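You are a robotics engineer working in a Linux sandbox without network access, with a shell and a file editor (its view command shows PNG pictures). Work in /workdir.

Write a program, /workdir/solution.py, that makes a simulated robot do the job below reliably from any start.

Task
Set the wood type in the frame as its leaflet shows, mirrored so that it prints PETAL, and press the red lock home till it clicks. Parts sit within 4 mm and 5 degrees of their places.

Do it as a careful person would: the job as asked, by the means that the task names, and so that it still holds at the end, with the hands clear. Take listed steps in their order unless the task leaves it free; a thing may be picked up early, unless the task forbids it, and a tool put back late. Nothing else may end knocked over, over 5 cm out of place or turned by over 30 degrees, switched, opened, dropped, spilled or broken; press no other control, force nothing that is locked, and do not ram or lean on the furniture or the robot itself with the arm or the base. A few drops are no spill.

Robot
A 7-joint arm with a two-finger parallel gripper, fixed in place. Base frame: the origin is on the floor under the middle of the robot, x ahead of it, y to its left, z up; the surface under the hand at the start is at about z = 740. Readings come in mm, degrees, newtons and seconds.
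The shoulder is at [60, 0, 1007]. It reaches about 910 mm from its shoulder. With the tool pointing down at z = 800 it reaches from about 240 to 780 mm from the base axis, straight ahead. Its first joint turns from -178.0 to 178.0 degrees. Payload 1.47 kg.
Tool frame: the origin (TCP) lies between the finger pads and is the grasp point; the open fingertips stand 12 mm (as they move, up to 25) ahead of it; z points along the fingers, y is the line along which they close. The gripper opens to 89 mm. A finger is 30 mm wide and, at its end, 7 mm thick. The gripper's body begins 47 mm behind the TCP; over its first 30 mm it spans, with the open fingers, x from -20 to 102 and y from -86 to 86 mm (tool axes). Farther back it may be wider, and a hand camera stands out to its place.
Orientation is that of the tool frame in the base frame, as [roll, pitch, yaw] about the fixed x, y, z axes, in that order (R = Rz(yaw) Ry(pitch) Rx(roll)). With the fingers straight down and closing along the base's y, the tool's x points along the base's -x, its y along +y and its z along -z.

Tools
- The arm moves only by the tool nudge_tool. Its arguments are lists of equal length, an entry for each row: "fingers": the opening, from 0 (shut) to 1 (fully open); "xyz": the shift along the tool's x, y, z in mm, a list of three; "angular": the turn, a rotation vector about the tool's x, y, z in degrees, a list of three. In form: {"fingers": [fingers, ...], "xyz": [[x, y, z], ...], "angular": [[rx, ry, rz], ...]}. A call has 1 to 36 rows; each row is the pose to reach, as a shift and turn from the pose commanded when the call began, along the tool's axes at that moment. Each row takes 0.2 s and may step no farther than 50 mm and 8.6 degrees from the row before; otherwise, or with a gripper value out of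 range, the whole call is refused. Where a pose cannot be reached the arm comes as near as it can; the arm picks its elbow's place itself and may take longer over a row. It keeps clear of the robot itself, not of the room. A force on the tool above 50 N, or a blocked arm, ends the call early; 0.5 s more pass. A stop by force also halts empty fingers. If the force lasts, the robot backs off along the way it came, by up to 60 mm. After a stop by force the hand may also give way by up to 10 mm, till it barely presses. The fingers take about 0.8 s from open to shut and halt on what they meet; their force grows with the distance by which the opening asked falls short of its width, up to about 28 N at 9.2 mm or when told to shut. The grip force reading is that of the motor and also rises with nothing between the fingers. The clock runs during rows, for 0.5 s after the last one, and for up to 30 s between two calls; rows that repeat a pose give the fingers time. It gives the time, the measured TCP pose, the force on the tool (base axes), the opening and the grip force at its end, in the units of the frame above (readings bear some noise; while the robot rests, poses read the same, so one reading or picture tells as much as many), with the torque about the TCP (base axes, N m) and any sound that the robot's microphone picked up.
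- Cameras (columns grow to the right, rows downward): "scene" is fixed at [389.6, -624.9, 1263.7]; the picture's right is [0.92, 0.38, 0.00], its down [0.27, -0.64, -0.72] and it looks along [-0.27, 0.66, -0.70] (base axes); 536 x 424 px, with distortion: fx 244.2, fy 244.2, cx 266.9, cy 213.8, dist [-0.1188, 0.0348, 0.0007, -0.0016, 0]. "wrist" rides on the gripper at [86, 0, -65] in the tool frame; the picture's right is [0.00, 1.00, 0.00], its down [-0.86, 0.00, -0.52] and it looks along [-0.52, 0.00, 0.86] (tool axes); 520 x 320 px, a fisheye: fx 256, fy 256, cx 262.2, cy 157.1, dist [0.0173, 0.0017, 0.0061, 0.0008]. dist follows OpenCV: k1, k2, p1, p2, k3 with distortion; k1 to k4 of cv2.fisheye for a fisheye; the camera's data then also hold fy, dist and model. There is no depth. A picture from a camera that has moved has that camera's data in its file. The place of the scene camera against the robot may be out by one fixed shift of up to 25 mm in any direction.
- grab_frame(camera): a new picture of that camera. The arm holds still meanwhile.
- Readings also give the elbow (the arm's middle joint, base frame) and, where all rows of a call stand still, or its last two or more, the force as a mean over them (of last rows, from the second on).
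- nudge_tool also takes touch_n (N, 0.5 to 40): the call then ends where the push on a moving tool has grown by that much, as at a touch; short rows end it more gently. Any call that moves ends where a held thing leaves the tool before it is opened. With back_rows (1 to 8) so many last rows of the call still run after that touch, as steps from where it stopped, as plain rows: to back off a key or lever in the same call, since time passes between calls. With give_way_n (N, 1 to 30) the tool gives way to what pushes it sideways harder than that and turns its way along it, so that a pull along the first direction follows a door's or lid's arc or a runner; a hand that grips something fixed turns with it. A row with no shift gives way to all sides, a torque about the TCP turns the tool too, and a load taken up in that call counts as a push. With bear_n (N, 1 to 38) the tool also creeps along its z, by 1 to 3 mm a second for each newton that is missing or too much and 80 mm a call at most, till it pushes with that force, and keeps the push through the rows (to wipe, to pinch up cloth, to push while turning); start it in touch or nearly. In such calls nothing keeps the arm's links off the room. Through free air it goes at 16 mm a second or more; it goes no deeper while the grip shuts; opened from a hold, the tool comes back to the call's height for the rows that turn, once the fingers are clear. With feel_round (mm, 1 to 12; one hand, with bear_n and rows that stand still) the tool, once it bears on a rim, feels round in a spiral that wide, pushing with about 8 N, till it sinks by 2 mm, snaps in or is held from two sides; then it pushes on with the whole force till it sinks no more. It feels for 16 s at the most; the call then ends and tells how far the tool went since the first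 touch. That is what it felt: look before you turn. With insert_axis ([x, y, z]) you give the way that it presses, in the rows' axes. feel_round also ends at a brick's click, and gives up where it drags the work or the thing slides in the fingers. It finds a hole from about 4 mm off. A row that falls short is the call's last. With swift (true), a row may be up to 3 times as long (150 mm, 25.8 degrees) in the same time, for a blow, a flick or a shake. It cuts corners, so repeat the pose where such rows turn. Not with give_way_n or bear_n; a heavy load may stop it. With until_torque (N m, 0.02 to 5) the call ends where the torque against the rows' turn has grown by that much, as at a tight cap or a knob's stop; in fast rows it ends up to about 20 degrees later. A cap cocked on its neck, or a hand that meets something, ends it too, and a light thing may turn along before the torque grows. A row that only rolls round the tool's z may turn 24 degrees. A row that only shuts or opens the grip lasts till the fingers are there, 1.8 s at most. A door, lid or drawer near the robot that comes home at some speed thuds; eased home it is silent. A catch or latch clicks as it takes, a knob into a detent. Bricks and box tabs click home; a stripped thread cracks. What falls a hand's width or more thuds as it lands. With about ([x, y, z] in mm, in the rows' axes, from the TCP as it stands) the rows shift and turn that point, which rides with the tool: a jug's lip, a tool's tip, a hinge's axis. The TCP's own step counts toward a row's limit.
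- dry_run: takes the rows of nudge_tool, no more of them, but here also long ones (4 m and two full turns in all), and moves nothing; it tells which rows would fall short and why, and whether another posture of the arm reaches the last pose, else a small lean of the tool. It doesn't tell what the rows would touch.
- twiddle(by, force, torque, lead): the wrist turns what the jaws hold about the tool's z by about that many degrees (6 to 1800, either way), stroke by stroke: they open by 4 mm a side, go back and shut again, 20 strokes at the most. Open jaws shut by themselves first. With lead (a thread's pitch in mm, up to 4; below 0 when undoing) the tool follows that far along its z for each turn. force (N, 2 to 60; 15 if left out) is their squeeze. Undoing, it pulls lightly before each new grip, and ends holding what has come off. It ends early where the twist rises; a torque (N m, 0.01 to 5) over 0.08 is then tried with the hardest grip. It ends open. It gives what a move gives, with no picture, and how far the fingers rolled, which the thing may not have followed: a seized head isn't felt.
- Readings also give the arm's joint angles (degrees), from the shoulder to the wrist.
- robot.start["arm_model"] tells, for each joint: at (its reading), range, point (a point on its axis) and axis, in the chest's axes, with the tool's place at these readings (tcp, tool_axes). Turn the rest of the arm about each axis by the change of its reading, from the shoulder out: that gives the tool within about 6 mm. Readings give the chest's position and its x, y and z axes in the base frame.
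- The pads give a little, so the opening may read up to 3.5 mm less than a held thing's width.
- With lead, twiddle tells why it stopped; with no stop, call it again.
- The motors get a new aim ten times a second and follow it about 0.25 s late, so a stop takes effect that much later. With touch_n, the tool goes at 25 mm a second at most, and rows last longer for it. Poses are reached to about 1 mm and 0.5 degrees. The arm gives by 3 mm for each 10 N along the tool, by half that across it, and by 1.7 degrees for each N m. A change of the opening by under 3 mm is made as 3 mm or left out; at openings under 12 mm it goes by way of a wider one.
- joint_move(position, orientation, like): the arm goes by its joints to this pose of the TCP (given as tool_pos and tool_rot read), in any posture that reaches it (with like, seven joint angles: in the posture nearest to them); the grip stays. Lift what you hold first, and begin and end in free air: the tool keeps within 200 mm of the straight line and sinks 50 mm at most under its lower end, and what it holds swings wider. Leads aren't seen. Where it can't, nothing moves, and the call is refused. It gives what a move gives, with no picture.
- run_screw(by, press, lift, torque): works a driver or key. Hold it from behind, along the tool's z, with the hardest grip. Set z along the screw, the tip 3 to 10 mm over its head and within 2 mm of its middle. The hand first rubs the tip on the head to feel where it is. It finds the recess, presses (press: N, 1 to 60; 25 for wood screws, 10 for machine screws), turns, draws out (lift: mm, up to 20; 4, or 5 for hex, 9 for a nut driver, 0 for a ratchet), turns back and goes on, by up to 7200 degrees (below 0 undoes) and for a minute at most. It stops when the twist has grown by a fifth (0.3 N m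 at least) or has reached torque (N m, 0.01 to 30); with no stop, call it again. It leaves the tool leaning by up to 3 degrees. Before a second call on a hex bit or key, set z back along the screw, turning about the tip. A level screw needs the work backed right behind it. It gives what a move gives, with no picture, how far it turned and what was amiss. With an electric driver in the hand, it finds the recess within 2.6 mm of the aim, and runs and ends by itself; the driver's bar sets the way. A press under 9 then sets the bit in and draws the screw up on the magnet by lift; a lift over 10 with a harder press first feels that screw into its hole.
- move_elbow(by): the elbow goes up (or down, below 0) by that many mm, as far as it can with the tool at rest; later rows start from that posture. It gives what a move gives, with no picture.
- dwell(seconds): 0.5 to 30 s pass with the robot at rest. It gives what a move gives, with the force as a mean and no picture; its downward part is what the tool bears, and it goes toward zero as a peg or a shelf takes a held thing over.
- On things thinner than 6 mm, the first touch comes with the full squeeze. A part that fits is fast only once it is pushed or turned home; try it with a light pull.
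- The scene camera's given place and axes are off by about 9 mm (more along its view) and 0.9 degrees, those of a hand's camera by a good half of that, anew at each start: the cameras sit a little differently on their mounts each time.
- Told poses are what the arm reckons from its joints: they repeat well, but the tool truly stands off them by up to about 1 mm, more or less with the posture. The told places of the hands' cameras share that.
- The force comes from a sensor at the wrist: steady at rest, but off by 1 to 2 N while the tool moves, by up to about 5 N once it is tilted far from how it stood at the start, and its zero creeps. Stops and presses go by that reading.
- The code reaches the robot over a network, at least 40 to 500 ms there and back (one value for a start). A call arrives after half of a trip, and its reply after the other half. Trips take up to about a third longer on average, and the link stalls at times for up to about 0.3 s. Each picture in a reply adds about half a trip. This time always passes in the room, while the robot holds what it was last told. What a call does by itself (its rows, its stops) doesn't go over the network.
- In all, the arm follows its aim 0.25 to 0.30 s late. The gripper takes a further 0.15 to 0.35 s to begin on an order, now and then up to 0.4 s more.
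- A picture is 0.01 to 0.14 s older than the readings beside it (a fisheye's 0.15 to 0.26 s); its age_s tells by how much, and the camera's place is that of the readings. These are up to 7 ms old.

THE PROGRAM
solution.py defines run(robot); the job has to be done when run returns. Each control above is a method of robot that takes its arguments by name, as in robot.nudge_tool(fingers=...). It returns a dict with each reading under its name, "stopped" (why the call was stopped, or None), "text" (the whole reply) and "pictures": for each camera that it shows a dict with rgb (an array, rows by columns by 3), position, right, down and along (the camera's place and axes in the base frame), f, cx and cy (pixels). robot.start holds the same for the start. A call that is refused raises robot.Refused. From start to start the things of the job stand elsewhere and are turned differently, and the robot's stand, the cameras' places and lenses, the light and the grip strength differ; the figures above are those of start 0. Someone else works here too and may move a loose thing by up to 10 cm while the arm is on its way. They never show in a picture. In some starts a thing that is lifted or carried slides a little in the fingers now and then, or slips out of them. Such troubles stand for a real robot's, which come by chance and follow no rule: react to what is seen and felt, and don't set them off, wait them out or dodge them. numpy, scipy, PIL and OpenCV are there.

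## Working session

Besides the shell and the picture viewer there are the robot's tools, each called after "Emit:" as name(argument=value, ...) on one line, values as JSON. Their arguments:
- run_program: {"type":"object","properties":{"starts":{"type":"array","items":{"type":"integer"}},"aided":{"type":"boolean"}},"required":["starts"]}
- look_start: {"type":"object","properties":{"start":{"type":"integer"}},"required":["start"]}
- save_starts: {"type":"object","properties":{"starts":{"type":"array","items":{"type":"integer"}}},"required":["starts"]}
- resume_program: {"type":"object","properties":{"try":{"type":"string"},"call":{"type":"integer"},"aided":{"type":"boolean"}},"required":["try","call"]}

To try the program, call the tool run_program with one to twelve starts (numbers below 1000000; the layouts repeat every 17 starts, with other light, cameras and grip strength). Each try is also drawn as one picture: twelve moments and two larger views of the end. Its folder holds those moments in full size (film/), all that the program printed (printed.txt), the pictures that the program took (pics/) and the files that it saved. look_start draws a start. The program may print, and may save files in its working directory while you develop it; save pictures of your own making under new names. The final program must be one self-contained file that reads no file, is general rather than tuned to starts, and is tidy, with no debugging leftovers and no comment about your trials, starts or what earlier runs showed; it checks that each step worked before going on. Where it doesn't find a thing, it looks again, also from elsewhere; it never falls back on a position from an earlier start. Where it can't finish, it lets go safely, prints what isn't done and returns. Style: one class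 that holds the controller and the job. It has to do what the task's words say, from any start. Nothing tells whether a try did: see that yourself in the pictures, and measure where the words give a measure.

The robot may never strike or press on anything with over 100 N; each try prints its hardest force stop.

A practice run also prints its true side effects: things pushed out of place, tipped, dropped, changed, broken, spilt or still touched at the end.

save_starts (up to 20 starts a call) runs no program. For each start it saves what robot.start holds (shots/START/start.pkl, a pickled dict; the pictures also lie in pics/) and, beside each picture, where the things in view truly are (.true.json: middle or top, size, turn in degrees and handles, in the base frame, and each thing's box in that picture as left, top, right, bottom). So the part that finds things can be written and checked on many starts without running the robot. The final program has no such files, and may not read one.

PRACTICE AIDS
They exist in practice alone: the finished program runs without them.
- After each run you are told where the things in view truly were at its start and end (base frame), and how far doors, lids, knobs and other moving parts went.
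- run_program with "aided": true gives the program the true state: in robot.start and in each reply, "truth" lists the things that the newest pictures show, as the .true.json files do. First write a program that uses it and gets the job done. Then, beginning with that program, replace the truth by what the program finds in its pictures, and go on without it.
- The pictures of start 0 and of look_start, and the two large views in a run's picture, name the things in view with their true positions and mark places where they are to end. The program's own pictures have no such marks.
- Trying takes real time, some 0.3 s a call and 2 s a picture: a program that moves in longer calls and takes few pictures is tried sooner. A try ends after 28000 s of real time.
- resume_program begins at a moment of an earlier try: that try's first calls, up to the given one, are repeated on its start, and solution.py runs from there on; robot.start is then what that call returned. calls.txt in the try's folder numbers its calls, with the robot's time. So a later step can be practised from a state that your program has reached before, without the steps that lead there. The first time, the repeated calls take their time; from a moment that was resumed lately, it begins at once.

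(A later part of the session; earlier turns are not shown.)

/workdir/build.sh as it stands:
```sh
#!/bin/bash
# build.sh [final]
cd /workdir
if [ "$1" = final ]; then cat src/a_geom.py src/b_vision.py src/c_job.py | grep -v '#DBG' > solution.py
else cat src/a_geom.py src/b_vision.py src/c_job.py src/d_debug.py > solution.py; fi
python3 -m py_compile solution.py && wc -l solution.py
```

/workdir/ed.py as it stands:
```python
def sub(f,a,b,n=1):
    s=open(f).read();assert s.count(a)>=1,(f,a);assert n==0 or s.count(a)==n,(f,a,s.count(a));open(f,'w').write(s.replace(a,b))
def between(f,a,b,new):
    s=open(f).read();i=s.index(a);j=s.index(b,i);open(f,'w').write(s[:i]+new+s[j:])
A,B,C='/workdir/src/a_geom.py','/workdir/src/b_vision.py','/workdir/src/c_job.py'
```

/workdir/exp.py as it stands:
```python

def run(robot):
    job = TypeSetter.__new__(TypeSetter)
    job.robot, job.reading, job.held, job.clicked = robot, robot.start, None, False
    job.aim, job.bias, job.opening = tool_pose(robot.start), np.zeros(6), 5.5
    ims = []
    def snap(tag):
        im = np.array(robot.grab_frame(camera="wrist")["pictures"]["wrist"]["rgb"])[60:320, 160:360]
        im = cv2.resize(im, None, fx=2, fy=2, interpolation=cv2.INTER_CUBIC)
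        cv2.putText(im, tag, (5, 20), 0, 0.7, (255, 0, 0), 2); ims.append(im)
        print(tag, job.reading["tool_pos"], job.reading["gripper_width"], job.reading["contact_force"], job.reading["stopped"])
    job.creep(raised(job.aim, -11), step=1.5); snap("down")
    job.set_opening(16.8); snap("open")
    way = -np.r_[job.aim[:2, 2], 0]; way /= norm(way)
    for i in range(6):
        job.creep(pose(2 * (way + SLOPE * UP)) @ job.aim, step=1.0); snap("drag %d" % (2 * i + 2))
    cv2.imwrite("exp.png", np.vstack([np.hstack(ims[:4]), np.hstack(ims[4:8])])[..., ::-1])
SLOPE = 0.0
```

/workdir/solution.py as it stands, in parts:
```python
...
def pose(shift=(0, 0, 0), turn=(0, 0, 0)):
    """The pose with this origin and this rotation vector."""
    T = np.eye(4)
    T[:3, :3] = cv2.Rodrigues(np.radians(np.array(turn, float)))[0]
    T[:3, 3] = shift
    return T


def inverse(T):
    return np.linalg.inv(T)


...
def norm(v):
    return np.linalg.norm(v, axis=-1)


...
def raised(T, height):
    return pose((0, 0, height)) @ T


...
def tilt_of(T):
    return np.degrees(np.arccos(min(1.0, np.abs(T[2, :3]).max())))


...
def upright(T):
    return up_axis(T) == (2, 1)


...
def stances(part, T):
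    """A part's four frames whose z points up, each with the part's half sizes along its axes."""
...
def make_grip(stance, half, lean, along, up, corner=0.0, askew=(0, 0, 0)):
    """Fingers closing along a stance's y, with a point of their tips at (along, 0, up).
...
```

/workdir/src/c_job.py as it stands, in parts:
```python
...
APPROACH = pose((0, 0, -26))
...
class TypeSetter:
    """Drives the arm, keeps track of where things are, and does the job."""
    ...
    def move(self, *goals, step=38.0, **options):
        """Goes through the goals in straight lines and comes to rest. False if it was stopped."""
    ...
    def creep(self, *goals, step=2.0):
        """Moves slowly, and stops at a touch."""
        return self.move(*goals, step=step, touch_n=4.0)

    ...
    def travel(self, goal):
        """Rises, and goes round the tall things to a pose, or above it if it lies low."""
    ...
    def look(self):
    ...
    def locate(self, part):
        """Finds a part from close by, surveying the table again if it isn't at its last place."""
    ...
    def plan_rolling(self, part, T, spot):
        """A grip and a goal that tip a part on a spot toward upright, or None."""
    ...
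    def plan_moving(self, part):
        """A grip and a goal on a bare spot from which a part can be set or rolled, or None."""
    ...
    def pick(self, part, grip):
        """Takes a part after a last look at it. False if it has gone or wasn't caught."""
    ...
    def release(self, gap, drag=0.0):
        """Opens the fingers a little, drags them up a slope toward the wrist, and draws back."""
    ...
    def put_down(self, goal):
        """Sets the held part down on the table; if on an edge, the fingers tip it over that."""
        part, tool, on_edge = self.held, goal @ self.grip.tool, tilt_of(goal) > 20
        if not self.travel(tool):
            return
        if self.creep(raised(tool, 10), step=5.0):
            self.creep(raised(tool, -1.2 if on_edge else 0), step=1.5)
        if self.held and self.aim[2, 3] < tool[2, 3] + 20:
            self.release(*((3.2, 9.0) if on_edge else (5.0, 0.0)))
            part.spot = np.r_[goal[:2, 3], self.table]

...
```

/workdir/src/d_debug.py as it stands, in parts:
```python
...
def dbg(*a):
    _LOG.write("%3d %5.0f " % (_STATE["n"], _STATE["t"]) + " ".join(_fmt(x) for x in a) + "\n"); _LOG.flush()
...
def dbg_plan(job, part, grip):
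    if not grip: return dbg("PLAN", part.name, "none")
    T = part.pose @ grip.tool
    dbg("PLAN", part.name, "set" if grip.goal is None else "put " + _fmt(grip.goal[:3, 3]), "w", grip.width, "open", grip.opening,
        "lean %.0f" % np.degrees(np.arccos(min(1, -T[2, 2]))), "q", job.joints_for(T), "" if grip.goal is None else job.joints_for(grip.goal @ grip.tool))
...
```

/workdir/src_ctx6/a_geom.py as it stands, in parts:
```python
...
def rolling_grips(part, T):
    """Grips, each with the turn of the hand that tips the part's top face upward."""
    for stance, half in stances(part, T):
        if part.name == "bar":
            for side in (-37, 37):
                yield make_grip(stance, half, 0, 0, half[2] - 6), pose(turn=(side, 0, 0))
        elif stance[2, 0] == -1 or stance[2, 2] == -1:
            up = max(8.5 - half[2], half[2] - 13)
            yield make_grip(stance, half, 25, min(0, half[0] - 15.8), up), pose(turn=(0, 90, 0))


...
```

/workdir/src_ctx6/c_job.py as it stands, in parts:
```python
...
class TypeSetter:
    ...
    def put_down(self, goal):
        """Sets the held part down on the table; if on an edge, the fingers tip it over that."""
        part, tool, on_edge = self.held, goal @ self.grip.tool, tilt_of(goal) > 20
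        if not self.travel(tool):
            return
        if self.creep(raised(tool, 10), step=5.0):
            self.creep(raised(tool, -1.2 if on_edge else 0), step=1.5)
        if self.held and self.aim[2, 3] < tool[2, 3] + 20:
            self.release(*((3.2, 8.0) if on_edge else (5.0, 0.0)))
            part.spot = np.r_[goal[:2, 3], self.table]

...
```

View /workdir/runs/023_start56/exp.png

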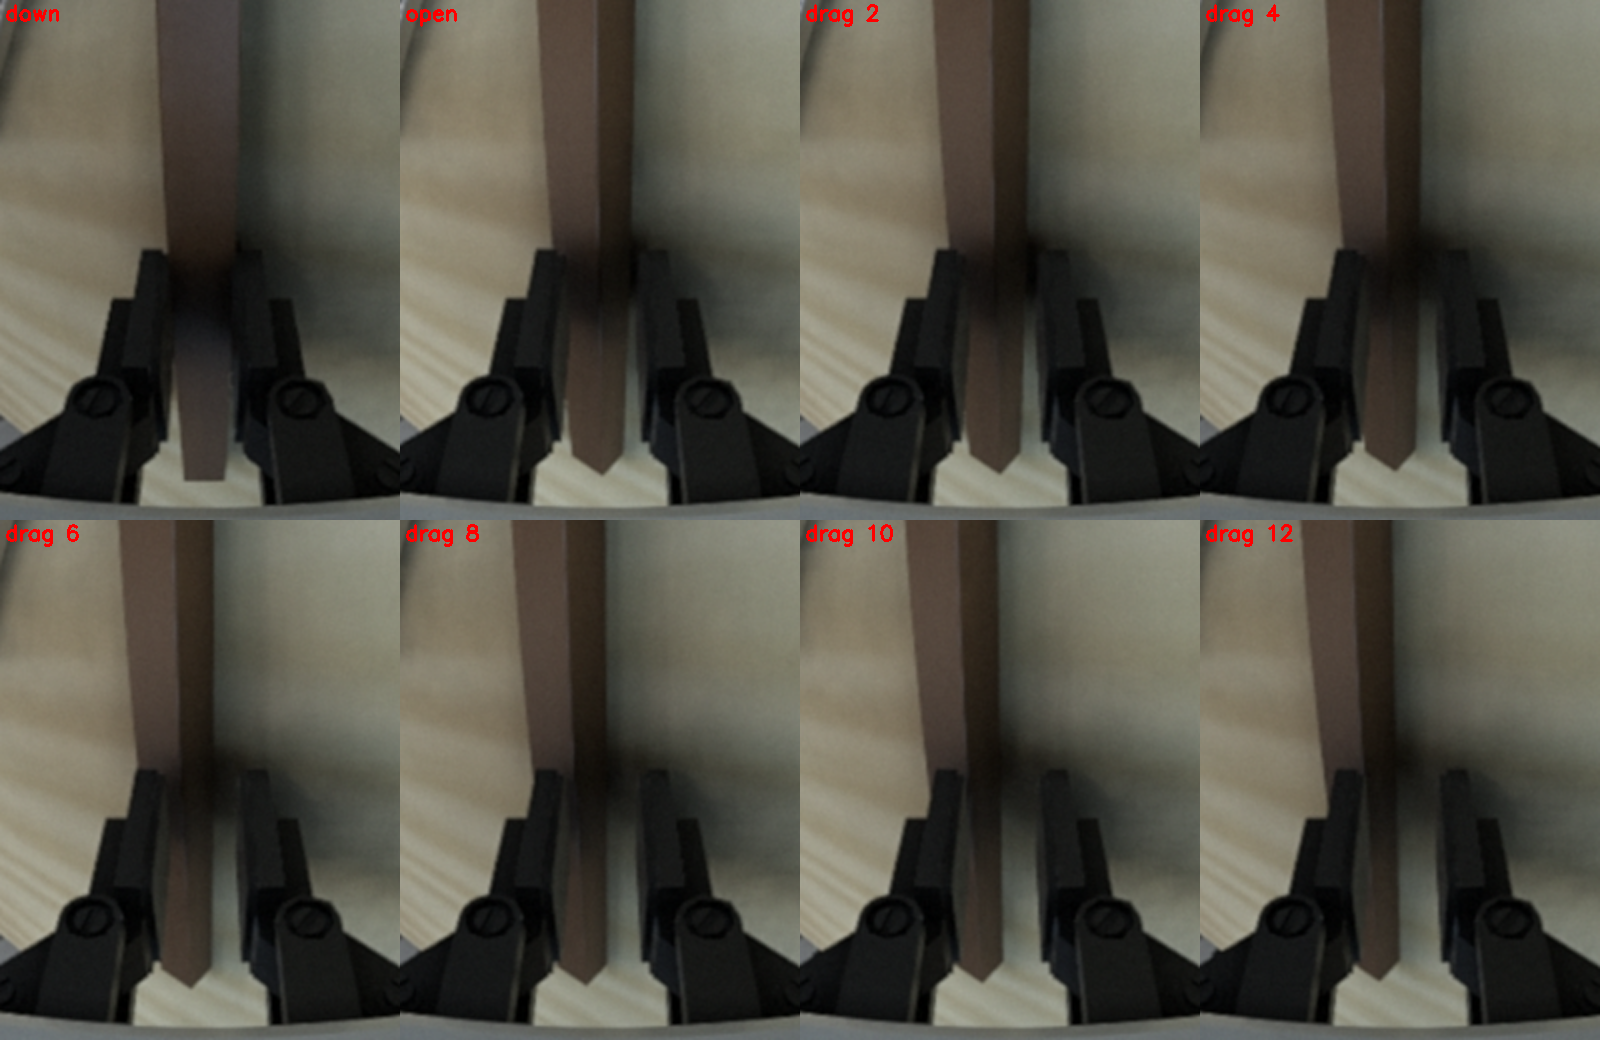

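```bash
cd /workdir && sed -i 's/job.creep(raised(job.aim, -11), step=1.5); snap("down")/job.creep(raised(job.aim, -9), step=1.5); job.move(raised(job.aim, -7), step=0.5, touch_n=2.0); snap("down")/' exp.py && ./build.sh final; cat exp.py >> solution.py
```

```text
1672 solution.py
```

Emit:
resume_program(try="021_start56", call=93)

```text
start 56: the program ran to its end; ended at 244 s after 17 calls; force stops 0; side effects: none; picture: runs/024_start56/film.png
truly, at the start (base frame, mm): type frame middle [558.0, -33.0, 749.0], turned 128.0 degrees; fern ornament block middle [516.0, -270.0, 758.0], turned 84.0 degrees; letter l block middle [643.0, 143.0, 758.0], turned -23.0 degrees; letter a block middle [548.0, 279.0, 758.0], turned 167.0 degrees; letter t block middle [471.0, 401.0, 752.0], turned -19.0 degrees; letter e block middle [488.0, -214.0, 758.0], turned -19.0 degrees; letter p block middle [520.0, 225.0, 758.0], turned -90.0 degrees; tulip ornament block middle [605.0, 190.0, 758.0], turned -90.0 degrees; spacing bar middle [610.0, -295.0, 754.0], turned -90.0 degrees; red spring lock middle [505.0, -480.0, 749.0], turned -24.0 degrees; type block board middle [565.0, 225.0, 744.0], turned -90.0 degrees
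truly, at the end (base frame, mm): type frame middle [558.0, -33.0, 749.0], turned 128.0 degrees; fern ornament block middle [516.0, -270.0, 758.0], turned 84.0 degrees; letter l block middle [643.0, 143.0, 758.0], turned -23.0 degrees; letter a block middle [548.0, 279.0, 758.0], turned 167.0 degrees; letter t block middle [471.0, 401.0, 752.0], turned -19.0 degrees; letter e block middle [488.0, -214.0, 758.0], turned -19.0 degrees; letter p block middle [520.0, 225.0, 758.0], turned -90.0 degrees; tulip ornament block middle [605.0, 190.0, 758.0], turned -90.0 degrees; spacing bar middle [415.0, -80.0, 747.0], turned -15.0 degrees; red spring lock middle [505.0, -480.0, 749.0], turned -24.0 degrees; type lock board middle [565.0, -295.0, 744.0], turned -90.0 degrees; type block board middle [565.0, 225.0, 744.0], turned -90.0 degrees; type setting leaflet middle [812.0, 15.0, 873.0], turned -91.0 degrees
down [410.2, -100.8, 770.5] 16.0 [0.1, 0.0, 0.2] stopped in row 8: the force on the tool changed by as much as was asked; the commanded pose now lies on the row's line, as far along as the tool got
open [410.2, -100.8, 770.5] 18.1 [0.2, 0.0, 0.1] None
drag 2 [409.5, -102.9, 770.4] 18.1 [0.1, -0.2, 0.0] None
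drag 4 [409.5, -104.1, 770.5] 18.1 [-0.2, 0.0, 0.0] None
drag 6 [409.0, -106.6, 770.4] 18.1 [0.0, -0.3, 0.0] None
drag 8 [408.3, -108.6, 770.5] 18.1 [-0.1, -0.3, 0.3] None
drag 10 [408.3, -110.4, 770.4] 18.1 [-0.1, 0.1, 0.6] None
drag 12 [407.7, -112.4, 770.5] 18.1 [0.1, -0.2, 0.2] None
```

View /workdir/runs/024_start56/exp.png

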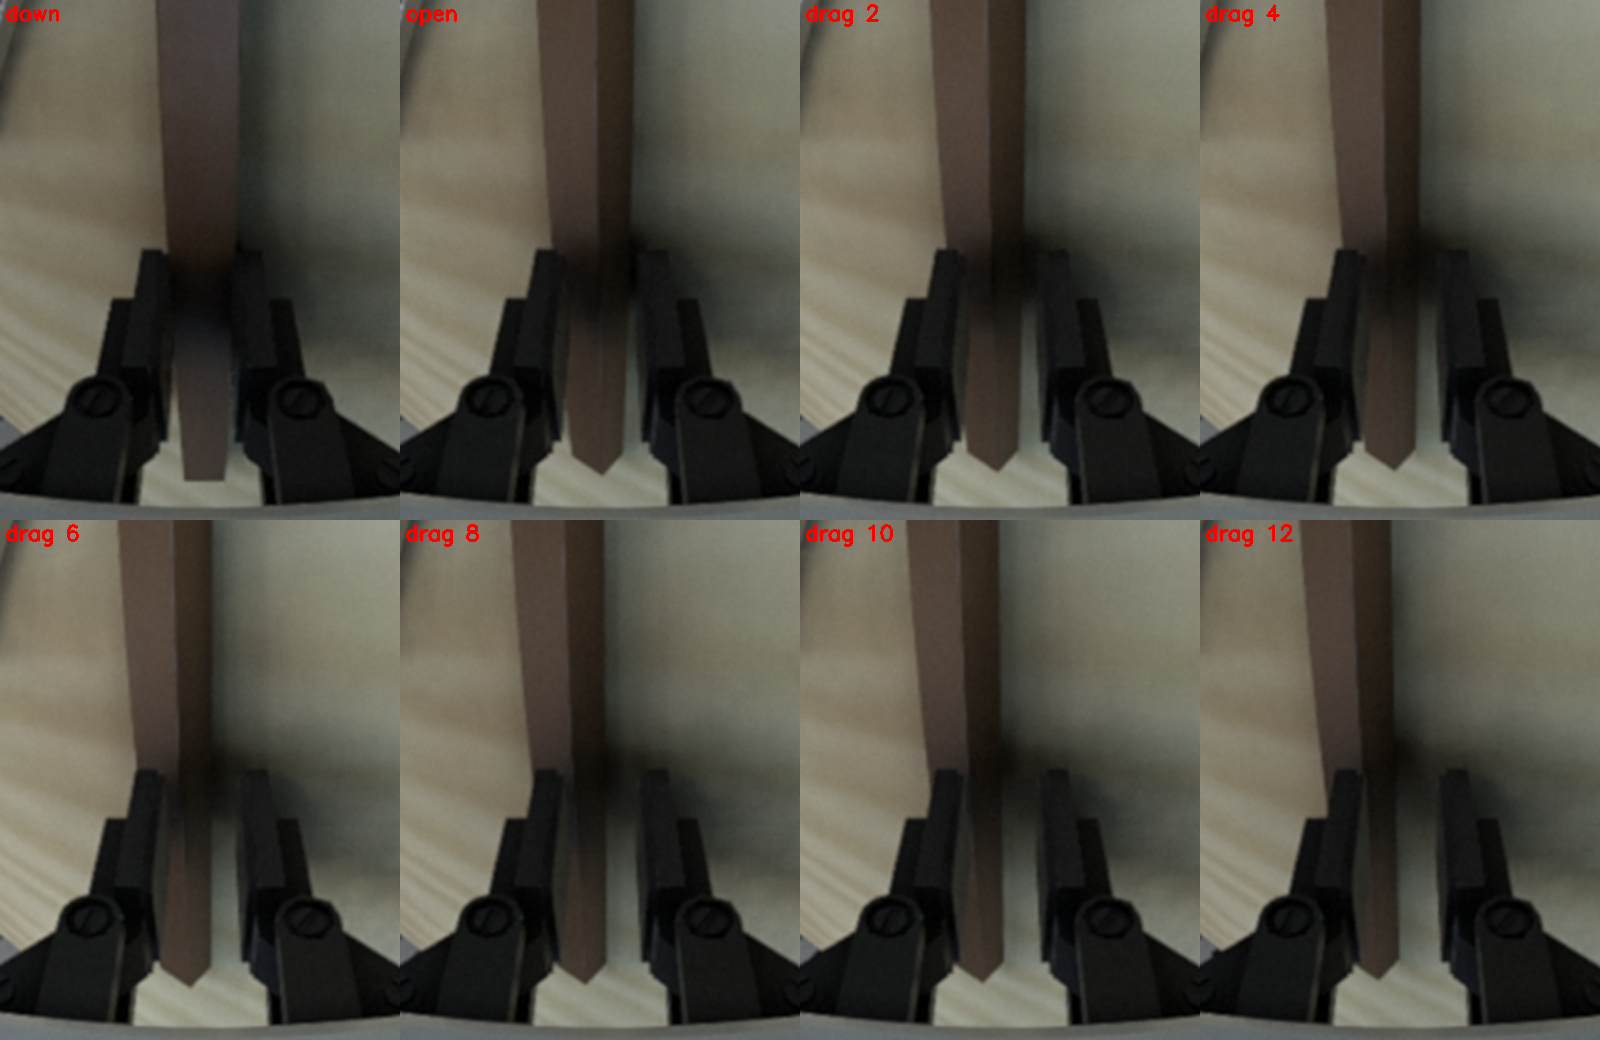

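```bash
cd /workdir && cp src_ctx6/c_job.py src/c_job.py && cat > exp2.py <<'E'

V = {}
def rolling_grips(part, T):
    for stance, half in stances(part, T):
        for side in (-1, 1):
            yield (make_grip(stance, half, 0, 0, half[2] - V["depth"], 0, (-side * V["askew"], 0, 0)),
                   pose(turn=(side * V["roll"], 0, 0)))
def _put_down(self, goal):
    part, tool, on_edge = self.held, goal @ self.grip.tool, tilt_of(goal) > 20
    if not self.travel(tool): return
    if on_edge: self.look()
    if self.creep(raised(tool, 10), step=5.0):
        self.creep(raised(tool, -3 if on_edge else 0), step=1.0)
    dbg("  at", self.aim[2, 3] - tool[2, 3], self.reading["gripper_width"])
    if on_edge and V["mode"] == "moving":
        self.held = None; part.pose = self.aim @ inverse(self.grip.tool)
        way = -np.r_[self.aim[:2, 2], 0]; way /= norm(way)
        self.opening = self.reading["gripper_width"] + 1
        self.move(pose(16 * way) @ self.aim, step=V["step"])
        self.move(self.aim @ pose((0, 0, -10)), self.aim @ APPROACH, step=8.0)
    else:
        self.grip.span = self.reading["gripper_width"]
        self.release(*((2.0, 8.0) if on_edge else (5.0, 0.0)))
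    part.spot = np.r_[goal[:2, 3], self.table]
TypeSetter.put_down = _put_down
def dbg_test(job):
    bar = job.parts[0]
    easy = dict(depth=6, askew=0, roll=37, mode="")
    todo = [v for v in VARIANTS for _ in range(2)]
    job.locate(bar)
    for _ in range(40):
        if not todo: break
        bar.tried = []
        trial = bar.spot is not None and not upright(bar.pose)
        V.update(todo[0] if trial else easy)
        g = job.plan_moving(bar) if bar.spot is None else job.plan_rolling(bar, bar.pose, bar.spot)
        dbg_plan(job, bar, g)
        if g and job.pick(bar, g): job.put_down(g.goal)
        job.locate(bar)
        if trial: dbg("TRIAL", todo.pop(0), upright(bar.pose))
    raise RuntimeError("test over")
VARIANTS = [dict(depth=6, askew=0, roll=37, mode="moving", step=4.0),
            dict(depth=4, askew=0, roll=50, mode=""),
            dict(depth=8, askew=0, roll=33, mode=""),
            dict(depth=6, askew=15, roll=52, mode=""),
            dict(depth=7, askew=22, roll=58, mode="")]
E
./build.sh; cat exp2.py >> solution.py
```

```text
1767 solution.py
```

Emit:
run_program(starts=[56,7])

```text
start 56: the program ran to its end; ended at 933 s after 362 calls; force stops 0; side effects: none; picture: runs/025_start56/film.png
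truly, at the start (base frame, mm): type frame middle [558.0, -33.0, 749.0], turned 128.0 degrees; fern ornament block middle [516.0, -270.0, 758.0], turned 84.0 degrees; letter l block middle [643.0, 143.0, 758.0], turned -23.0 degrees; letter a block middle [548.0, 279.0, 758.0], turned 167.0 degrees; letter t block middle [471.0, 401.0, 752.0], turned -19.0 degrees; letter e block middle [488.0, -214.0, 758.0], turned -19.0 degrees; letter p block middle [520.0, 225.0, 758.0], turned -90.0 degrees; tulip ornament block middle [605.0, 190.0, 758.0], turned -90.0 degrees; spacing bar middle [610.0, -295.0, 754.0], turned -90.0 degrees; red spring lock middle [505.0, -480.0, 749.0], turned -24.0 degrees; type block board middle [565.0, 225.0, 744.0], turned -90.0 degrees
truly, at the end (base frame, mm): type frame middle [558.0, -33.0, 749.0], turned 128.0 degrees; fern ornament block middle [516.0, -270.0, 758.0], turned 84.0 degrees; letter l block middle [643.0, 143.0, 758.0], turned -23.0 degrees; letter t block middle [471.0, 401.0, 752.0], turned -19.0 degrees; letter e block middle [488.0, -214.0, 758.0], turned -19.0 degrees; letter p block middle [520.0, 225.0, 758.0], turned -90.0 degrees; tulip ornament block middle [605.0, 190.0, 758.0], turned -90.0 degrees; spacing bar middle [412.0, -93.0, 747.0], turned -9.0 degrees; red spring lock middle [505.0, -480.0, 749.0], turned -24.0 degrees; type lock board middle [565.0, -295.0, 744.0], turned -90.0 degrees; type block board middle [565.0, 225.0, 744.0], turned -90.0 degrees; type setting leaflet middle [812.0, 15.0, 873.0], turned -91.0 degrees
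Stopped: test over.
Not done: not seen in place are bar, fern, L, A, T, E, P, tulip, lock.
Not done: the lock isn't pressed home.

start 7: the program ran to its end; ended at 849 s after 352 calls; force stops 0; side effects: none; picture: runs/025_start7/film.png
truly, at the start (base frame, mm): type frame middle [661.0, -82.0, 749.0], turned -85.0 degrees; fern ornament block middle [663.0, -329.0, 758.0], turned 30.0 degrees; letter l block middle [602.0, 214.0, 758.0], turned -10.0 degrees; letter a block middle [681.0, 220.0, 758.0], turned 175.0 degrees; letter t block middle [597.0, 321.0, 752.0], turned -140.0 degrees; letter e block middle [506.0, -155.0, 752.0], turned -114.0 degrees; letter p block middle [654.0, 157.0, 758.0], turned 60.0 degrees; tulip ornament block middle [711.0, 140.0, 758.0], turned -95.0 degrees; spacing bar middle [710.0, -345.0, 754.0], turned -90.0 degrees; red spring lock middle [540.0, -298.0, 749.0], turned 56.0 degrees; type block board middle [674.0, 178.0, 744.0], turned -95.0 degrees
truly, at the end (base frame, mm): type frame middle [661.0, -82.0, 749.0], turned -85.0 degrees; fern ornament block middle [663.0, -329.0, 758.0], turned 30.0 degrees; letter l block middle [602.0, 214.0, 758.0], turned -10.0 degrees; letter a block middle [681.0, 220.0, 758.0], turned 175.0 degrees; letter e block middle [506.0, -155.0, 752.0], turned -114.0 degrees; letter p block middle [654.0, 157.0, 758.0], turned 60.0 degrees; tulip ornament block middle [711.0, 140.0, 758.0], turned -95.0 degrees; spacing bar middle [511.0, -31.0, 747.0], turned -48.0 degrees; red spring lock middle [540.0, -298.0, 749.0], turned 56.0 degrees; type block board middle [674.0, 178.0, 744.0], turned -95.0 degrees; type lock board middle [665.0, -345.0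, 744.0], turned -90.0 degrees; type setting leaflet middle [898.0, -98.0, 873.0], turned -90.0 degrees
Stopped: test over.
Not done: not seen in place are bar, fern, L, A, T, E, P, tulip, lock.
Not done: the lock isn't pressed home.
```

```bash
cd /workdir; for s in 56 7; do echo == $s; grep -E 'TRIAL|  at|grip bar|none|LOST|Error' runs/025_start$s/log.txt | cut -c1-150 ; done
```

```text
== 56
 55   126   grip bar 14.0 14.1 25.7 [-0.3, 0.2, 0.4]
 59   137   at 0.12057910307487418 14.1
 70   163   grip bar 14.0 14.1 23.2 [0.2, 0.2, 0.2]
 75   175   at -0.21804657117729676 14.1
 87   204   grip bar 14.0 14.1 25.1 [-0.3, 0.2, 0.6]
 92   216   at -0.6266126366765548 14.1
108   256   grip bar 16.0 16.0 24.8 [-0.1, 0.0, 0.7]
113   270   at -0.7595187602235001 16.0
124   298 TRIAL {'depth': 6, 'askew': 0, 'roll': 37, 'mode': 'moving', 'step': 4.0} False
129   315   grip bar 16.0 16.0 22.5 [-0.6, 0.1, 0.8]
134   326   at -0.5835735589843125 16.0
140   339 TRIAL {'depth': 6, 'askew': 0, 'roll': 37, 'mode': 'moving', 'step': 4.0} True
145   355   grip bar 14.0 14.1 23.2 [-0.1, -0.1, 0.1]
150   366   at -0.647803189527167 14.1
167   413   grip bar 16.0 16.0 26.6 [-0.2, -0.1, 2.6]
172   426   at -2.792337216840906 16.0
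179   441 TRIAL {'depth': 4, 'askew': 0, 'roll': 50, 'mode': ''} True
184   457   grip bar 14.0 14.1 22.4 [0.0, 0.4, 0.6]
189   469   at 0.2709904886859249 14.1
206   516   grip bar 16.0 16.0 25.6 [0.0, -0.5, 1.0]
211   528   at -2.854913190699108 16.0
223   559 TRIAL {'depth': 4, 'askew': 0, 'roll': 50, 'mode': ''} False
228   576   grip bar 16.0 16.0 26.3 [-0.4, 0.1, 1.1]
233   588   at -0.6556316534916959 16.0
245   618 TRIAL {'depth': 8, 'askew': 0, 'roll': 33, 'mode': ''} False
250   635   grip bar 16.0 16.0 24.0 [-0.4, 0.1, 1.8]
255   647   at -2.7590442551337446 16.0
267   678 TRIAL {'depth': 8, 'askew': 0, 'roll': 33, 'mode': ''} False
272   695   grip bar 16.0 16.7 26.8 [0.2, 0.1, 0.5]
277   708   at -2.8878314533750427 16.7
284   723 TRIAL {'depth': 6, 'askew': 15, 'roll': 52, 'mode': ''} True
289   739   grip bar 14.0 14.1 23.2 [0.0, -0.3, 1.1]
294   751   at -0.24761744756153803 14.1
311   798   grip bar 16.0 17.3 27.5 [0.3, -0.2, 0.7]
316   810   at -2.7236333998905593 16.7
323   826 TRIAL {'depth': 6, 'askew': 15, 'roll': 52, 'mode': ''} True
328   841   grip bar 14.0 14.1 24.0 [-0.2, -0.2, 0.9]
333   853   at 0.4385172064876315 14.1
345   883 PLAN bar none
353   905 TRIAL {'depth': 7, 'askew': 22, 'roll': 58, 'mode': ''} False
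353   905 PLAN bar none
361   927 TRIAL {'depth': 7, 'askew': 22, 'roll': 58, 'mode': ''} False
    raise RuntimeError("test over")
RuntimeError: test over
== 7
 58   122   grip bar 14.0 13.9 21.7 [0.1, 1.6, 0.2]
 62   134   at 0.06378039036269456 13.9
 73   161   grip bar 14.0 13.9 24.8 [0.2, -0.1, 0.4]
 78   172   at -0.4283231500886586 13.9
 94   210   grip bar 16.0 16.1 24.5 [0.1, 0.1, 0.6]
 99   222   at -0.6911013326799775 16.1
110   250 TRIAL {'depth': 6, 'askew': 0, 'roll': 37, 'mode': 'moving', 'step': 4.0} False
116   268   grip bar 16.0 16.1 22.5 [0.1, 0.0, 1.3]
121   279   at -0.25468795692415824 16.1
127   292 TRIAL {'depth': 6, 'askew': 0, 'roll': 37, 'mode': 'moving', 'step': 4.0} True
133   309   grip bar 14.0 13.9 26.6 [0.3, 0.0, 0.2]
138   320   at -0.4676786060966833 13.9
154   357   grip bar 16.0 16.1 22.4 [-0.4, -0.1, 1.3]
159   369   at -2.898175521500889 16.1
171   400 TRIAL {'depth': 4, 'askew': 0, 'roll': 50, 'mode': ''} False
177   418   grip bar 16.0 16.1 24.4 [0.1, 0.0, 0.3]
182   430   at -2.8211942104373975 16.1
189   446 TRIAL {'depth': 4, 'askew': 0, 'roll': 50, 'mode': ''} True
195   463   grip bar 14.0 13.9 22.6 [-0.1, 0.5, 0.4]
200   474   at -2.6769307203744575 13.9
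216   513   grip bar 16.0 16.1 26.5 [0.0, 0.2, 0.3]
221   524   at -2.713361442707196 16.1
233   555 TRIAL {'depth': 8, 'askew': 0, 'roll': 33, 'mode': ''} False
239   573   grip bar 16.0 16.1 22.8 [0.2, 0.4, 0.3]
244   584   at -2.653157666256334 16.1
256   616 TRIAL {'depth': 8, 'askew': 0, 'roll': 33, 'mode': ''} False
262   634   grip bar 16.0 16.8 24.2 [0.1, 1.3, 0.0]
267   646   at -2.775675078658651 16.8
274   662 TRIAL {'depth': 6, 'askew': 15, 'roll': 52, 'mode': ''} True
280   678   grip bar 14.0 13.9 24.0 [-0.2, 0.5, 1.1]
285   689   at -0.39341507884535076 13.9
301   727   grip bar 16.0 16.8 24.6 [0.2, 1.0, 0.7]
306   739   at -2.855790616029253 16.8
313   755 TRIAL {'depth': 6, 'askew': 15, 'roll': 52, 'mode': ''} True
319   772   grip bar 14.0 13.9 25.0 [0.1, 0.4, 0.2]
324   783   at -0.5379106375776246 13.9
335   806 PLAN bar none
343   825 TRIAL {'depth': 7, 'askew': 22, 'roll': 58, 'mode': ''} False
343   825 PLAN bar none
351   844 TRIAL {'depth': 7, 'askew': 22, 'roll': 58, 'mode': ''} False
    raise RuntimeError("test over")
RuntimeError: test over
```

```bash
cd /workdir && python3 - <<'E'
from ed import *
f='/workdir/exp2.py'
sub(f,'-3 if on_edge else 0','-7 if on_edge else 0')
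sub(f,'(2.0, 8.0) if on_edge','(V.get("gap", 2.0), V.get("drag", 8.0)) if on_edge')
sub(f,'        self.grip.span = self.reading["gripper_width"]\n','        if on_edge: self.look()\n        self.grip.span = self.reading["gripper_width"]\n')
sub(f,'for _ in range(2)]','for _ in range(3)]')
s=open(f).read();s=s[:s.index('VARIANTS = [')]+'''VARIANTS = [dict(depth=6, askew=15, roll=52, mode=""),
            dict(depth=6, askew=15, roll=58, mode="", drag=0, gap=3),
            dict(depth=5, askew=15, roll=58, mode="")]
''';open(f,'w').write(s)
E
./build.sh; cat exp2.py >> solution.py
```

```text
1767 solution.py
```

Emit:
run_program(starts=[211,213])

```text
start 211: the program ran to its end; ended at 1852 s after 717 calls; force stops 0; side effects: none; picture: runs/026_start211/film.png
truly, at the start (base frame, mm): type frame middle [661.0, -82.0, 749.0], turned -85.0 degrees; fern ornament block middle [663.0, -329.0, 758.0], turned 30.0 degrees; letter l block middle [602.0, 214.0, 758.0], turned -10.0 degrees; letter a block middle [681.0, 220.0, 758.0], turned 175.0 degrees; letter t block middle [597.0, 321.0, 752.0], turned -140.0 degrees; letter e block middle [506.0, -155.0, 752.0], turned -113.0 degrees; letter p block middle [654.0, 157.0, 758.0], turned 60.0 degrees; tulip ornament block middle [711.0, 140.0, 758.0], turned -95.0 degrees; spacing bar middle [710.0, -345.0, 754.0], turned -90.0 degrees; red spring lock middle [540.0, -298.0, 749.0], turned 56.0 degrees; type block board middle [674.0, 179.0, 744.0], turned -95.0 degrees
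truly, at the end (base frame, mm): 
Stopped: test over.
Not done: not seen in place are bar, fern, L, A, T, E, P, tulip, lock.
Not done: the lock isn't pressed home.

start 213: the program ran to its end; ended at 1871 s after 821 calls; force stops 0; side effects: none; picture: runs/026_start213/film.png
truly, at the start (base frame, mm): type frame middle [544.0, 14.0, 749.0], turned -75.0 degrees; fern ornament block middle [520.0, -245.0, 758.0], turned -90.0 degrees; letter l block middle [331.0, 216.0, 752.0], turned -7.0 degrees; letter a block middle [590.0, 357.0, 758.0], turned 83.0 degrees; letter t block middle [782.0, 257.0, 752.0], turned -147.0 degrees; letter e block middle [401.0, -70.0, 752.0], turned 152.0 degrees; letter p block middle [520.0, 275.0, 758.0], turned -90.0 degrees; tulip ornament block middle [571.0, 236.0, 758.0], turned 93.0 degrees; spacing bar middle [610.0, -245.0, 754.0], turned -90.0 degrees; red spring lock middle [611.0, -417.0, 749.0], turned 173.0 degrees; type lock board middle [565.0, -245.0, 744.0], turned -90.0 degrees; green t-shirt middle [576.0, -562.0, 772.0], its own corners (two of the hem, then the upper outer ends) [[580.0, -641.0, 741.0], [572.0, -569.0, 741.0], [674.0, -513.0, 741.0], [499.0, -617.0, 741.0]], the middle of its top edge [598.0, -478.0, 745.0], 20% lying open
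truly, at the end (base frame, mm): type frame middle [544.0, 14.0, 749.0], turned -75.0 degrees; fern ornament block middle [520.0, -245.0, 758.0], turned -90.0 degrees; letter l block middle [331.0, 216.0, 752.0], turned -7.0 degrees; letter a block middle [590.0, 357.0, 758.0], turned 83.0 degrees; letter t block middle [782.0, 257.0, 752.0], turned -147.0 degrees; letter e block middle [401.0, -70.0, 752.0], turned 152.0 degrees; letter p block middle [520.0, 275.0, 758.0], turned -90.0 degrees; tulip ornament block middle [571.0, 236.0, 758.0], turned 93.0 degrees; spacing bar middle [428.0, 483.0, 748.0], turned 43.0 degrees; red spring lock middle [611.0, -417.0, 749.0], turned 173.0 degrees; type block board middle [565.0, 275.0, 744.0], turned -90.0 degrees
Stopped: test over.
Not done: not seen in place are bar, fern, L, A, T, E, P, tulip, lock.
Not done: the lock isn't pressed home.
```

```bash
cd /workdir; for s in 211 213; do echo == $s; grep -E 'TRIAL|  at|grip bar|none|LOST|Error' runs/026_start$s/log.txt | grep -v -E ' (14\.[01]|13\.9)( |$)'| cut -c1-150 ; done
```

```text
== 211
 92   235   grip bar 16.0 16.8 27.6 [0.2, -0.4, 0.0]
 97   249   at -2.4511163704204364 16.8
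105   266 TRIAL {'depth': 6, 'askew': 15, 'roll': 52, 'mode': ''} True
139   356   grip bar 16.0 17.2 25.0 [0.1, -0.4, 0.0]
144   370   at -2.8373799776663873 17.2
152   388 TRIAL {'depth': 6, 'askew': 15, 'roll': 52, 'mode': ''} True
180   465   grip bar 16.0 17.2 28.3 [-0.2, -0.2, 0.4]
185   478   at -2.4069608785424634 16.8
193   497 TRIAL {'depth': 6, 'askew': 15, 'roll': 52, 'mode': ''} True
235   610   grip bar 16.0 17.2 25.5 [-0.3, -0.5, -0.1]
240   625   at -4.1012957240918695 17.2
247   640 TRIAL {'depth': 6, 'askew': 15, 'roll': 58, 'mode': '', 'drag': 0, 'gap': 3} True
264   691   grip bar 16.0 16.8 25.8 [-0.1, -0.2, -0.1]
266   696 LOST bar [494.   15.  843.3] ['stopped in row 9: the held thing left the tool; the commanded pose is now the measured one']
275   726 TRIAL {'depth': 6, 'askew': 15, 'roll': 58, 'mode': '', 'drag': 0, 'gap': 3} False
281   747   grip bar 16.0 16.0 26.7 [-0.2, -0.4, -0.2]
285   758   at 0.024004061208870553 16.0
302   806   grip bar 16.0 17.2 24.9 [-0.4, -0.3, 0.2]
307   821   at -3.4489256787672957 17.2
314   837 TRIAL {'depth': 6, 'askew': 15, 'roll': 58, 'mode': '', 'drag': 0, 'gap': 3} True
    raise RuntimeError("test over")
RuntimeError: test over
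== 213
125   272   grip bar 16.0 16.8 23.2 [-0.1, 0.7, 0.8]
132   295   at -2.3027561890062316 16.8
143   315 TRIAL {'depth': 6, 'askew': 15, 'roll': 52, 'mode': ''} True
175   392   grip bar 16.0 17.2 26.5 [-0.4, 0.2, 0.9]
182   416   at -1.9771453790735904 16.8
190   431 TRIAL {'depth': 6, 'askew': 15, 'roll': 52, 'mode': ''} True
218   497   grip bar 16.0 16.8 25.1 [-0.5, 0.2, 0.5]
225   521   at -2.09888124529175 16.4
233   535 TRIAL {'depth': 6, 'askew': 15, 'roll': 52, 'mode': ''} True
261   600   grip bar 16.0 17.2 26.5 [-0.2, 0.4, 0.9]
263   604 LOST bar [428.8 472.8 822.8] ['stopped in row 4: the held thing left the tool; the commanded pose is now the measured one']
271   622 TRIAL {'depth': 6, 'askew': 15, 'roll': 58, 'mode': '', 'drag': 0, 'gap': 3} False
277   643   grip bar 16.0 16.0 22.4 [0.0, -0.3, 0.3]
284   657   at 0.059396250862278066 16.0
303   703   grip bar 16.0 16.8 25.7 [-0.6, 0.1, 1.1]
310   728   at -3.960080136204624 16.8
317   740 TRIAL {'depth': 6, 'askew': 15, 'roll': 58, 'mode': '', 'drag': 0, 'gap': 3} True
347   808   grip bar 16.0 17.2 26.6 [-0.7, 0.4, 1.4]
354   832   at -3.5429277487288573 16.8
364   849 TRIAL {'depth': 6, 'askew': 15, 'roll': 58, 'mode': '', 'drag': 0, 'gap': 3} True
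458  1057 LOST bar [425.4 480.5 786.8] ['stopped in row 6: the held thing left the tool; the commanded pose is now the measured one']
716  1631 LOST bar [423.2 466.6 830.6] ['stopped in row 4: the held thing left the tool; the commanded pose is now the measured one']
    raise RuntimeError("test over")
RuntimeError: test over
```

```bash
cd /workdir && for s in 211 213; do echo == $s; awk '$1>310 && $1<470' runs/026_start$s/log.txt | cut -c1-170 | head -44; done; tail -12 runs/026_start211/log.txt | cut -c1-200
```

```text
== 211
314   837 seen bar 2 0.95 324 [501.6 -29.1 748.0 | -0.3 -0.3 122.9] up 2+1 tilt 0.4
314   837 TRIAL {'depth': 6, 'askew': 15, 'roll': 58, 'mode': '', 'drag': 0, 'gap': 3} True
314   837 PLAN bar put [505.  -25.  750.2] w 14.0 open 28.0 lean 0 q [  -3.8   14.7    0.   134.6   -0.    30.7 -126.7] [   6.1   39.5    0.    95.5  -16.4   79.2 -109.3]
318   849   refine [0.1 0.4 -0.3 | 0.0 0.0 0.2]
320   855   grip bar 14.0 14.0 24.7 [0.0, -0.6, -0.5]
325   868   stop stopped in row 14: the force on the tool chan 7.2 0.3 [-0.1, -0.2, -0.4] 14.0
325   868   at 0.1831414582902653 14.0
332   881 seen bar 2 0.66 223 [497.6 -24.4 749.6 | -2.5 1.7 125.2] up 2+1 tilt 2.5
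332   881 PLAN bar put [505.  -25.  750.2] w 14.0 open 28.0 lean 0 q [  -3.2   13.8    0.   135.6   -0.    30.6 -128.4] [   6.5   39.1    0.    96.3  -17.2   78.6 -110.2]
335   890   refine [-0.8 1.4 -0.3 | 0.0 0.1 -1.3]
337   896   grip bar 14.0 14.0 26.5 [0.2, -0.3, -0.6]
342   908   stop stopped in row 12: the force on the tool chan 8.8 0.2 [-0.4, -0.3, -0.3] 14.0
342   908   at 1.819238114753034 14.0
349   922 seen bar 2 0.97 328 [500.0 -31.2 747.3 | -0.5 -0.3 125.8] up 2+1 tilt 0.5
349   922 PLAN bar put [505.  -25.  750.2] w 14.0 open 28.0 lean 0 q [  -4.1   14.6    0.   135.    -0.    30.4 -129.8] [   6.8   38.8    0.    96.9  -17.8   78.1 -110.8]
352   931   refine [-1.5 -0.2 -0.3 | 0.0 0.0 0.0]
354   937   grip bar 14.0 14.0 26.5 [-0.1, -0.2, -0.5]
359   950   stop stopped in row 13: the force on the tool chan 7.0 0.3 [0.0, -0.3, -0.1] 14.0
359   950   at -0.04111763552748471 14.0
366   963 not seen bar 2 False
370   974 seen bar 4 0.91 619 [499.3 -28.3 747.1 | -0.4 -1.2 126.9] up 2+1 tilt 1.0
370   974 PLAN bar put [505.  -25.  750.2] w 14.0 open 28.0 lean 0 q [  -3.7   14.5    0.   135.2   -0.    30.3 -130.6] [   6.9   38.6    0.    97.2  -18.2   77.8 -111.2]
374   991   refine [-0.8 -0.0 -0.3 | 0.0 0.0 0.2]
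376   997   grip bar 14.0 14.0 22.2 [0.1, -0.4, -0.3]
381  1010   stop stopped in row 14: the force on the tool chan 7.0 0.3 [-0.3, 0.1, -0.3] 14.0
381  1010   at -0.020749737665823886 14.0
388  1023 seen bar 2 0.96 324 [498.9 -27.5 747.2 | -0.5 -0.3 127.7] up 2+1 tilt 0.4
388  1023 PLAN bar put [505.  -25.  750.2] w 14.0 open 28.0 lean 0 q [  -3.6   14.4    0.   135.3   -0.    30.3 -131.3] [   7.1   38.4    0.    97.5  -18.5   77.6 -111.5]
391  1032   refine [-1.0 0.1 -0.3 | 0.0 0.1 -0.0]
393  1039   grip bar 14.0 14.0 23.5 [-0.3, -0.3, -0.6]
398  1051   stop stopped in row 14: the force on the tool chan 6.9 0.1 [-0.7, 0.2, -0.3] 14.0
398  1051   at -0.0927662272423504 14.0
405  1064 seen bar 2 0.97 326 [499.0 -28.2 747.4 | -0.5 -0.5 128.8] up 2+1 tilt 0.6
405  1064 PLAN bar put [505.  -25.  750.2] w 14.0 open 28.0 lean 0 q [  -3.7   14.4    0.   135.2   -0.    30.4 -132.5] [   7.3   38.1    0.    98.1  -19.1   77.1 -112.1]
408  1074   refine [-0.9 -0.1 -0.3 | 0.0 0.1 -0.1]
410  1080   grip bar 14.0 14.0 25.9 [0.2, -0.3, -0.7]
415  1092   stop stopped in row 13: the force on the tool chan 7.2 0.2 [-0.3, -0.5, -0.2] 14.0
415  1092   at 0.1671996094383985 14.0
422  1106 seen bar 2 0.96 324 [499.5 -28.6 747.4 | -0.6 -0.4 130.0] up 2+1 tilt 0.6
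422  1106 PLAN bar put [505.  -25.  750.2] w 14.0 open 28.0 lean 0 q [  -3.7   14.5    0.   135.1   -0.    30.4 -133.7] [   7.6   37.8    0.    98.7  -19.6   76.6 -112.6]
425  1115   refine [-1.4 0.1 -0.2 | 0.0 0.0 -0.0]
427  1121   grip bar 14.0 14.0 24.7 [-0.3, -0.6, -0.8]
432  1134   stop stopped in row 13: the force on the tool chan 7.3 0.1 [-0.4, -0.4, -0.1] 14.0
432  1134   at 0.30884145505899596 14.0
== 213
317   740 seen bar 2 0.95 378 [434.2 471.4 747.5 | -0.6 0.8 35.1] up 2+1 tilt 1.0
317   740 TRIAL {'depth': 6, 'askew': 15, 'roll': 58, 'mode': '', 'drag': 0, 'gap': 3} True
317   740 PLAN bar put [430.  475.  750.5] w 14.0 open 28.0 lean 0 q [51.6 38.9  0.  94.8 -0.  46.3 16.4] [ 39.8  40.    0.   98.3  50.3  51.3 -31.8]
320   746   refine [-2.3 0.5 0.1 | -0.0 -0.0 -0.4]
322   751   grip bar 14.0 14.1 25.6 [-0.4, 0.1, 0.6]
327   762   stop stopped in row 14: the force on the tool chan 5.8 0.3 [-0.5, -0.8, 0.5] 14.1
327   762   at -1.2008357838863049 14.1
334   774 seen bar 2 0.95 372 [435.8 469.7 747.1 | 86.4 28.0 28.6] up 1+1 tilt 0.5
338   790   elbow [20.6, 41.1, 40.1, 92.0, -30.1, 58.0, -116.9]
342   795 seen bar 4 0.93 739 [435.2 469.1 746.9 | 86.7 28.2 28.4] up 1+1 tilt 0.1
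342   795 PLAN bar put [430.  475.  753.3] w 16.0 open 33.07827985206038 lean 15 q [  56.5   43.1    0.    87.6  -17.1   55.8 -149.3] [ 37.5  42.1   0.   96.3  54.9  56.5
345   803   refine [0.5 0.2 0.2 | 0.2 -0.0 -0.0]
347   808   grip bar 16.0 17.2 26.6 [-0.7, 0.4, 1.4]
354   832   stop stopped in row 18: the force on the tool chan 3.5 0.1 [-0.4, -0.5, 0.5] 16.8
354   832   at -3.5429277487288573 16.8
358   840   elbow [82.6, 40.9, -39.2, 91.7, 29.2, 58.1, 117.4]
364   849 seen bar 2 0.95 375 [434.4 471.8 747.5 | -0.9 0.6 37.4] up 2+1 tilt 1.1
364   849 TRIAL {'depth': 6, 'askew': 15, 'roll': 58, 'mode': '', 'drag': 0, 'gap': 3} True
364   849 PLAN bar put [430.  475.  750.5] w 14.0 open 28.0 lean 0 q [51.6 39.   0.  94.7 -0.  46.3 14.2] [ 39.6  40.9   0.   96.7  48.8  53.1 -32.4]
367   855   refine [-1.9 0.2 0.1 | -0.0 -0.0 -0.4]
369   861   grip bar 14.0 14.1 23.3 [-0.4, -0.2, 0.8]
371   865   elbow [6.0, 43.4, 40.7, 99.3, 14.6, 46.0, -10.2]
377   876   stop stopped in row 14: the force on the tool chan 6.6 0.2 [-0.1, -0.6, 0.4] 14.1
377   876   at -0.4275513055368947 14.1
384   888 seen bar 2 0.87 344 [426.2 480.4 747.7 | 0.7 -0.4 38.3] up 2+1 tilt 0.8
384   888 PLAN bar put [430.  475.  750.5] w 14.0 open 28.0 lean 0 q [52.7 39.3  0.  94.1 -0.  46.6 14.4] [ 39.6  40.8   0.   96.8  48.9  52.9 -32.3]
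387   898   refine [-0.3 0.5 0.1 | -0.0 -0.1 -0.3]
389   904   grip bar 14.0 14.1 24.0 [-0.6, 0.0, 0.5]
394   914   stop stopped in row 13: the force on the tool chan 6.7 0.3 [-0.2, -1.0, 1.5] 14.1
394   914   at -0.2632080622221338 14.1
401   927 seen bar 2 0.84 336 [426.2 480.1 746.2 | 1.1 -0.9 38.2] up 2+1 tilt 1.3
401   927 PLAN bar put [430.  475.  750.5] w 14.0 open 28.0 lean 0 q [52.7 39.4  0.  94.2 -0.  46.4 14.5] [ 39.6  40.8   0.   96.9  49.   52.8 -32.3]
404   937   refine [-2.6 0.9 0.2 | -0.0 -0.1 -0.5]
406   942   grip bar 14.0 14.1 24.6 [-0.7, 0.4, 0.3]
411   953   stop stopped in row 15: the force on the tool chan 5.7 0.2 [-0.4, -0.7, 0.3] 14.1
411   953   at -1.3298201425211573 14.1
418   965 seen bar 2 0.85 341 [427.8 481.1 747.0 | 1.0 -0.6 38.1] up 2+1 tilt 1.1
418   965 PLAN bar put [430.  475.  750.5] w 14.0 open 28.0 lean 0 q [52.6 39.6  0.  93.7 -0.  46.7 14.5] [ 39.6  40.7   0.   96.9  49.1  52.8 -32.3]
421   975   refine [-0.9 0.8 0.1 | -0.0 -0.1 -0.4]
423   980   grip bar 14.0 14.1 25.0 [-0.6, 0.0, 0.8]
428   991   stop stopped in row 14: the force on the tool chan 6.4 0.1 [0.0, -0.3, -0.1] 14.1
428   991   at -0.5965948526176135 14.1
435  1003 seen bar 2 0.85 338 [427.3 480.7 746.7 | 1.0 -0.7 38.1] up 2+1 tilt 1.2
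435  1003 PLAN bar put [430.  475.  750.5] w 14.0 open 28.0 lean 0 q [52.6 39.5  0.  93.9 -0.  46.6 14.5] [ 39.6  40.8   0.   96.9  49.   52.8 -32.3]
709  1834   stop stopped in row 14: the force on the tool chan 6.5 0.2 [-0.3, -1.0, 0.5] 14.0
709  1834   at -0.45649410528096723 14.0
716  1848 seen bar 2 0.94 319 [500.2 -29.3 747.3 | -0.7 -0.3 144.7] up 2+1 tilt 0.5
716  1848 Traceback (most recent call last):
  File "solution.py", line 1689, in run
    dbg_test(self)  #DBG
    ~~~~~~~~^^^^^^
  File "solution.py", line 1809, in dbg_test
    raise RuntimeError("test over")
RuntimeError: test over

717  1852 END cpu 107
```

```bash
cd /workdir && python3 - <<'E'
from ed import *
sub(A,'''            for side in (-37, 37):
                yield make_grip(stance, half, 0, 0, half[2] - 6), pose(turn=(side, 0, 0))
''','''            for side in (-1, 1):
                grip = make_grip(stance, half, 0, 0, half[2] - 6, askew=(-15 * side, 0, 0))
                yield grip, pose(turn=(56 * side, 0, 0))
''')
sub(C,'-1.2 if on_edge else 0), step=1.5)','-5 if on_edge else 0), step=1.0 if on_edge else 1.5)')
sub(C,'(3.2, 8.0) if on_edge','(0.5, 8.0) if on_edge')
E
grep -n -A12 'def put_down' src/c_job.py; ./build.sh
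```

```text
683:    def put_down(self, goal):
684-        """Sets the held part down on the table; if on an edge, the fingers tip it over that."""
685-        part, tool, on_edge = self.held, goal @ self.grip.tool, tilt_of(goal) > 20
686-        if not self.travel(tool):
687-            return
688-        if self.creep(raised(tool, 10), step=5.0):
689-            self.creep(raised(tool, -5 if on_edge else 0), step=1.0 if on_edge else 1.5)
690-        if self.held and self.aim[2, 3] < tool[2, 3] + 20:
691-            self.release(*((0.5, 8.0) if on_edge else (5.0, 0.0)))
692-            part.spot = np.r_[goal[:2, 3], self.table]
693-
694-    def measure_held(self):
695-        """Measures the frame and the held part in one picture. False if either is amiss."""
1768 solution.py
```

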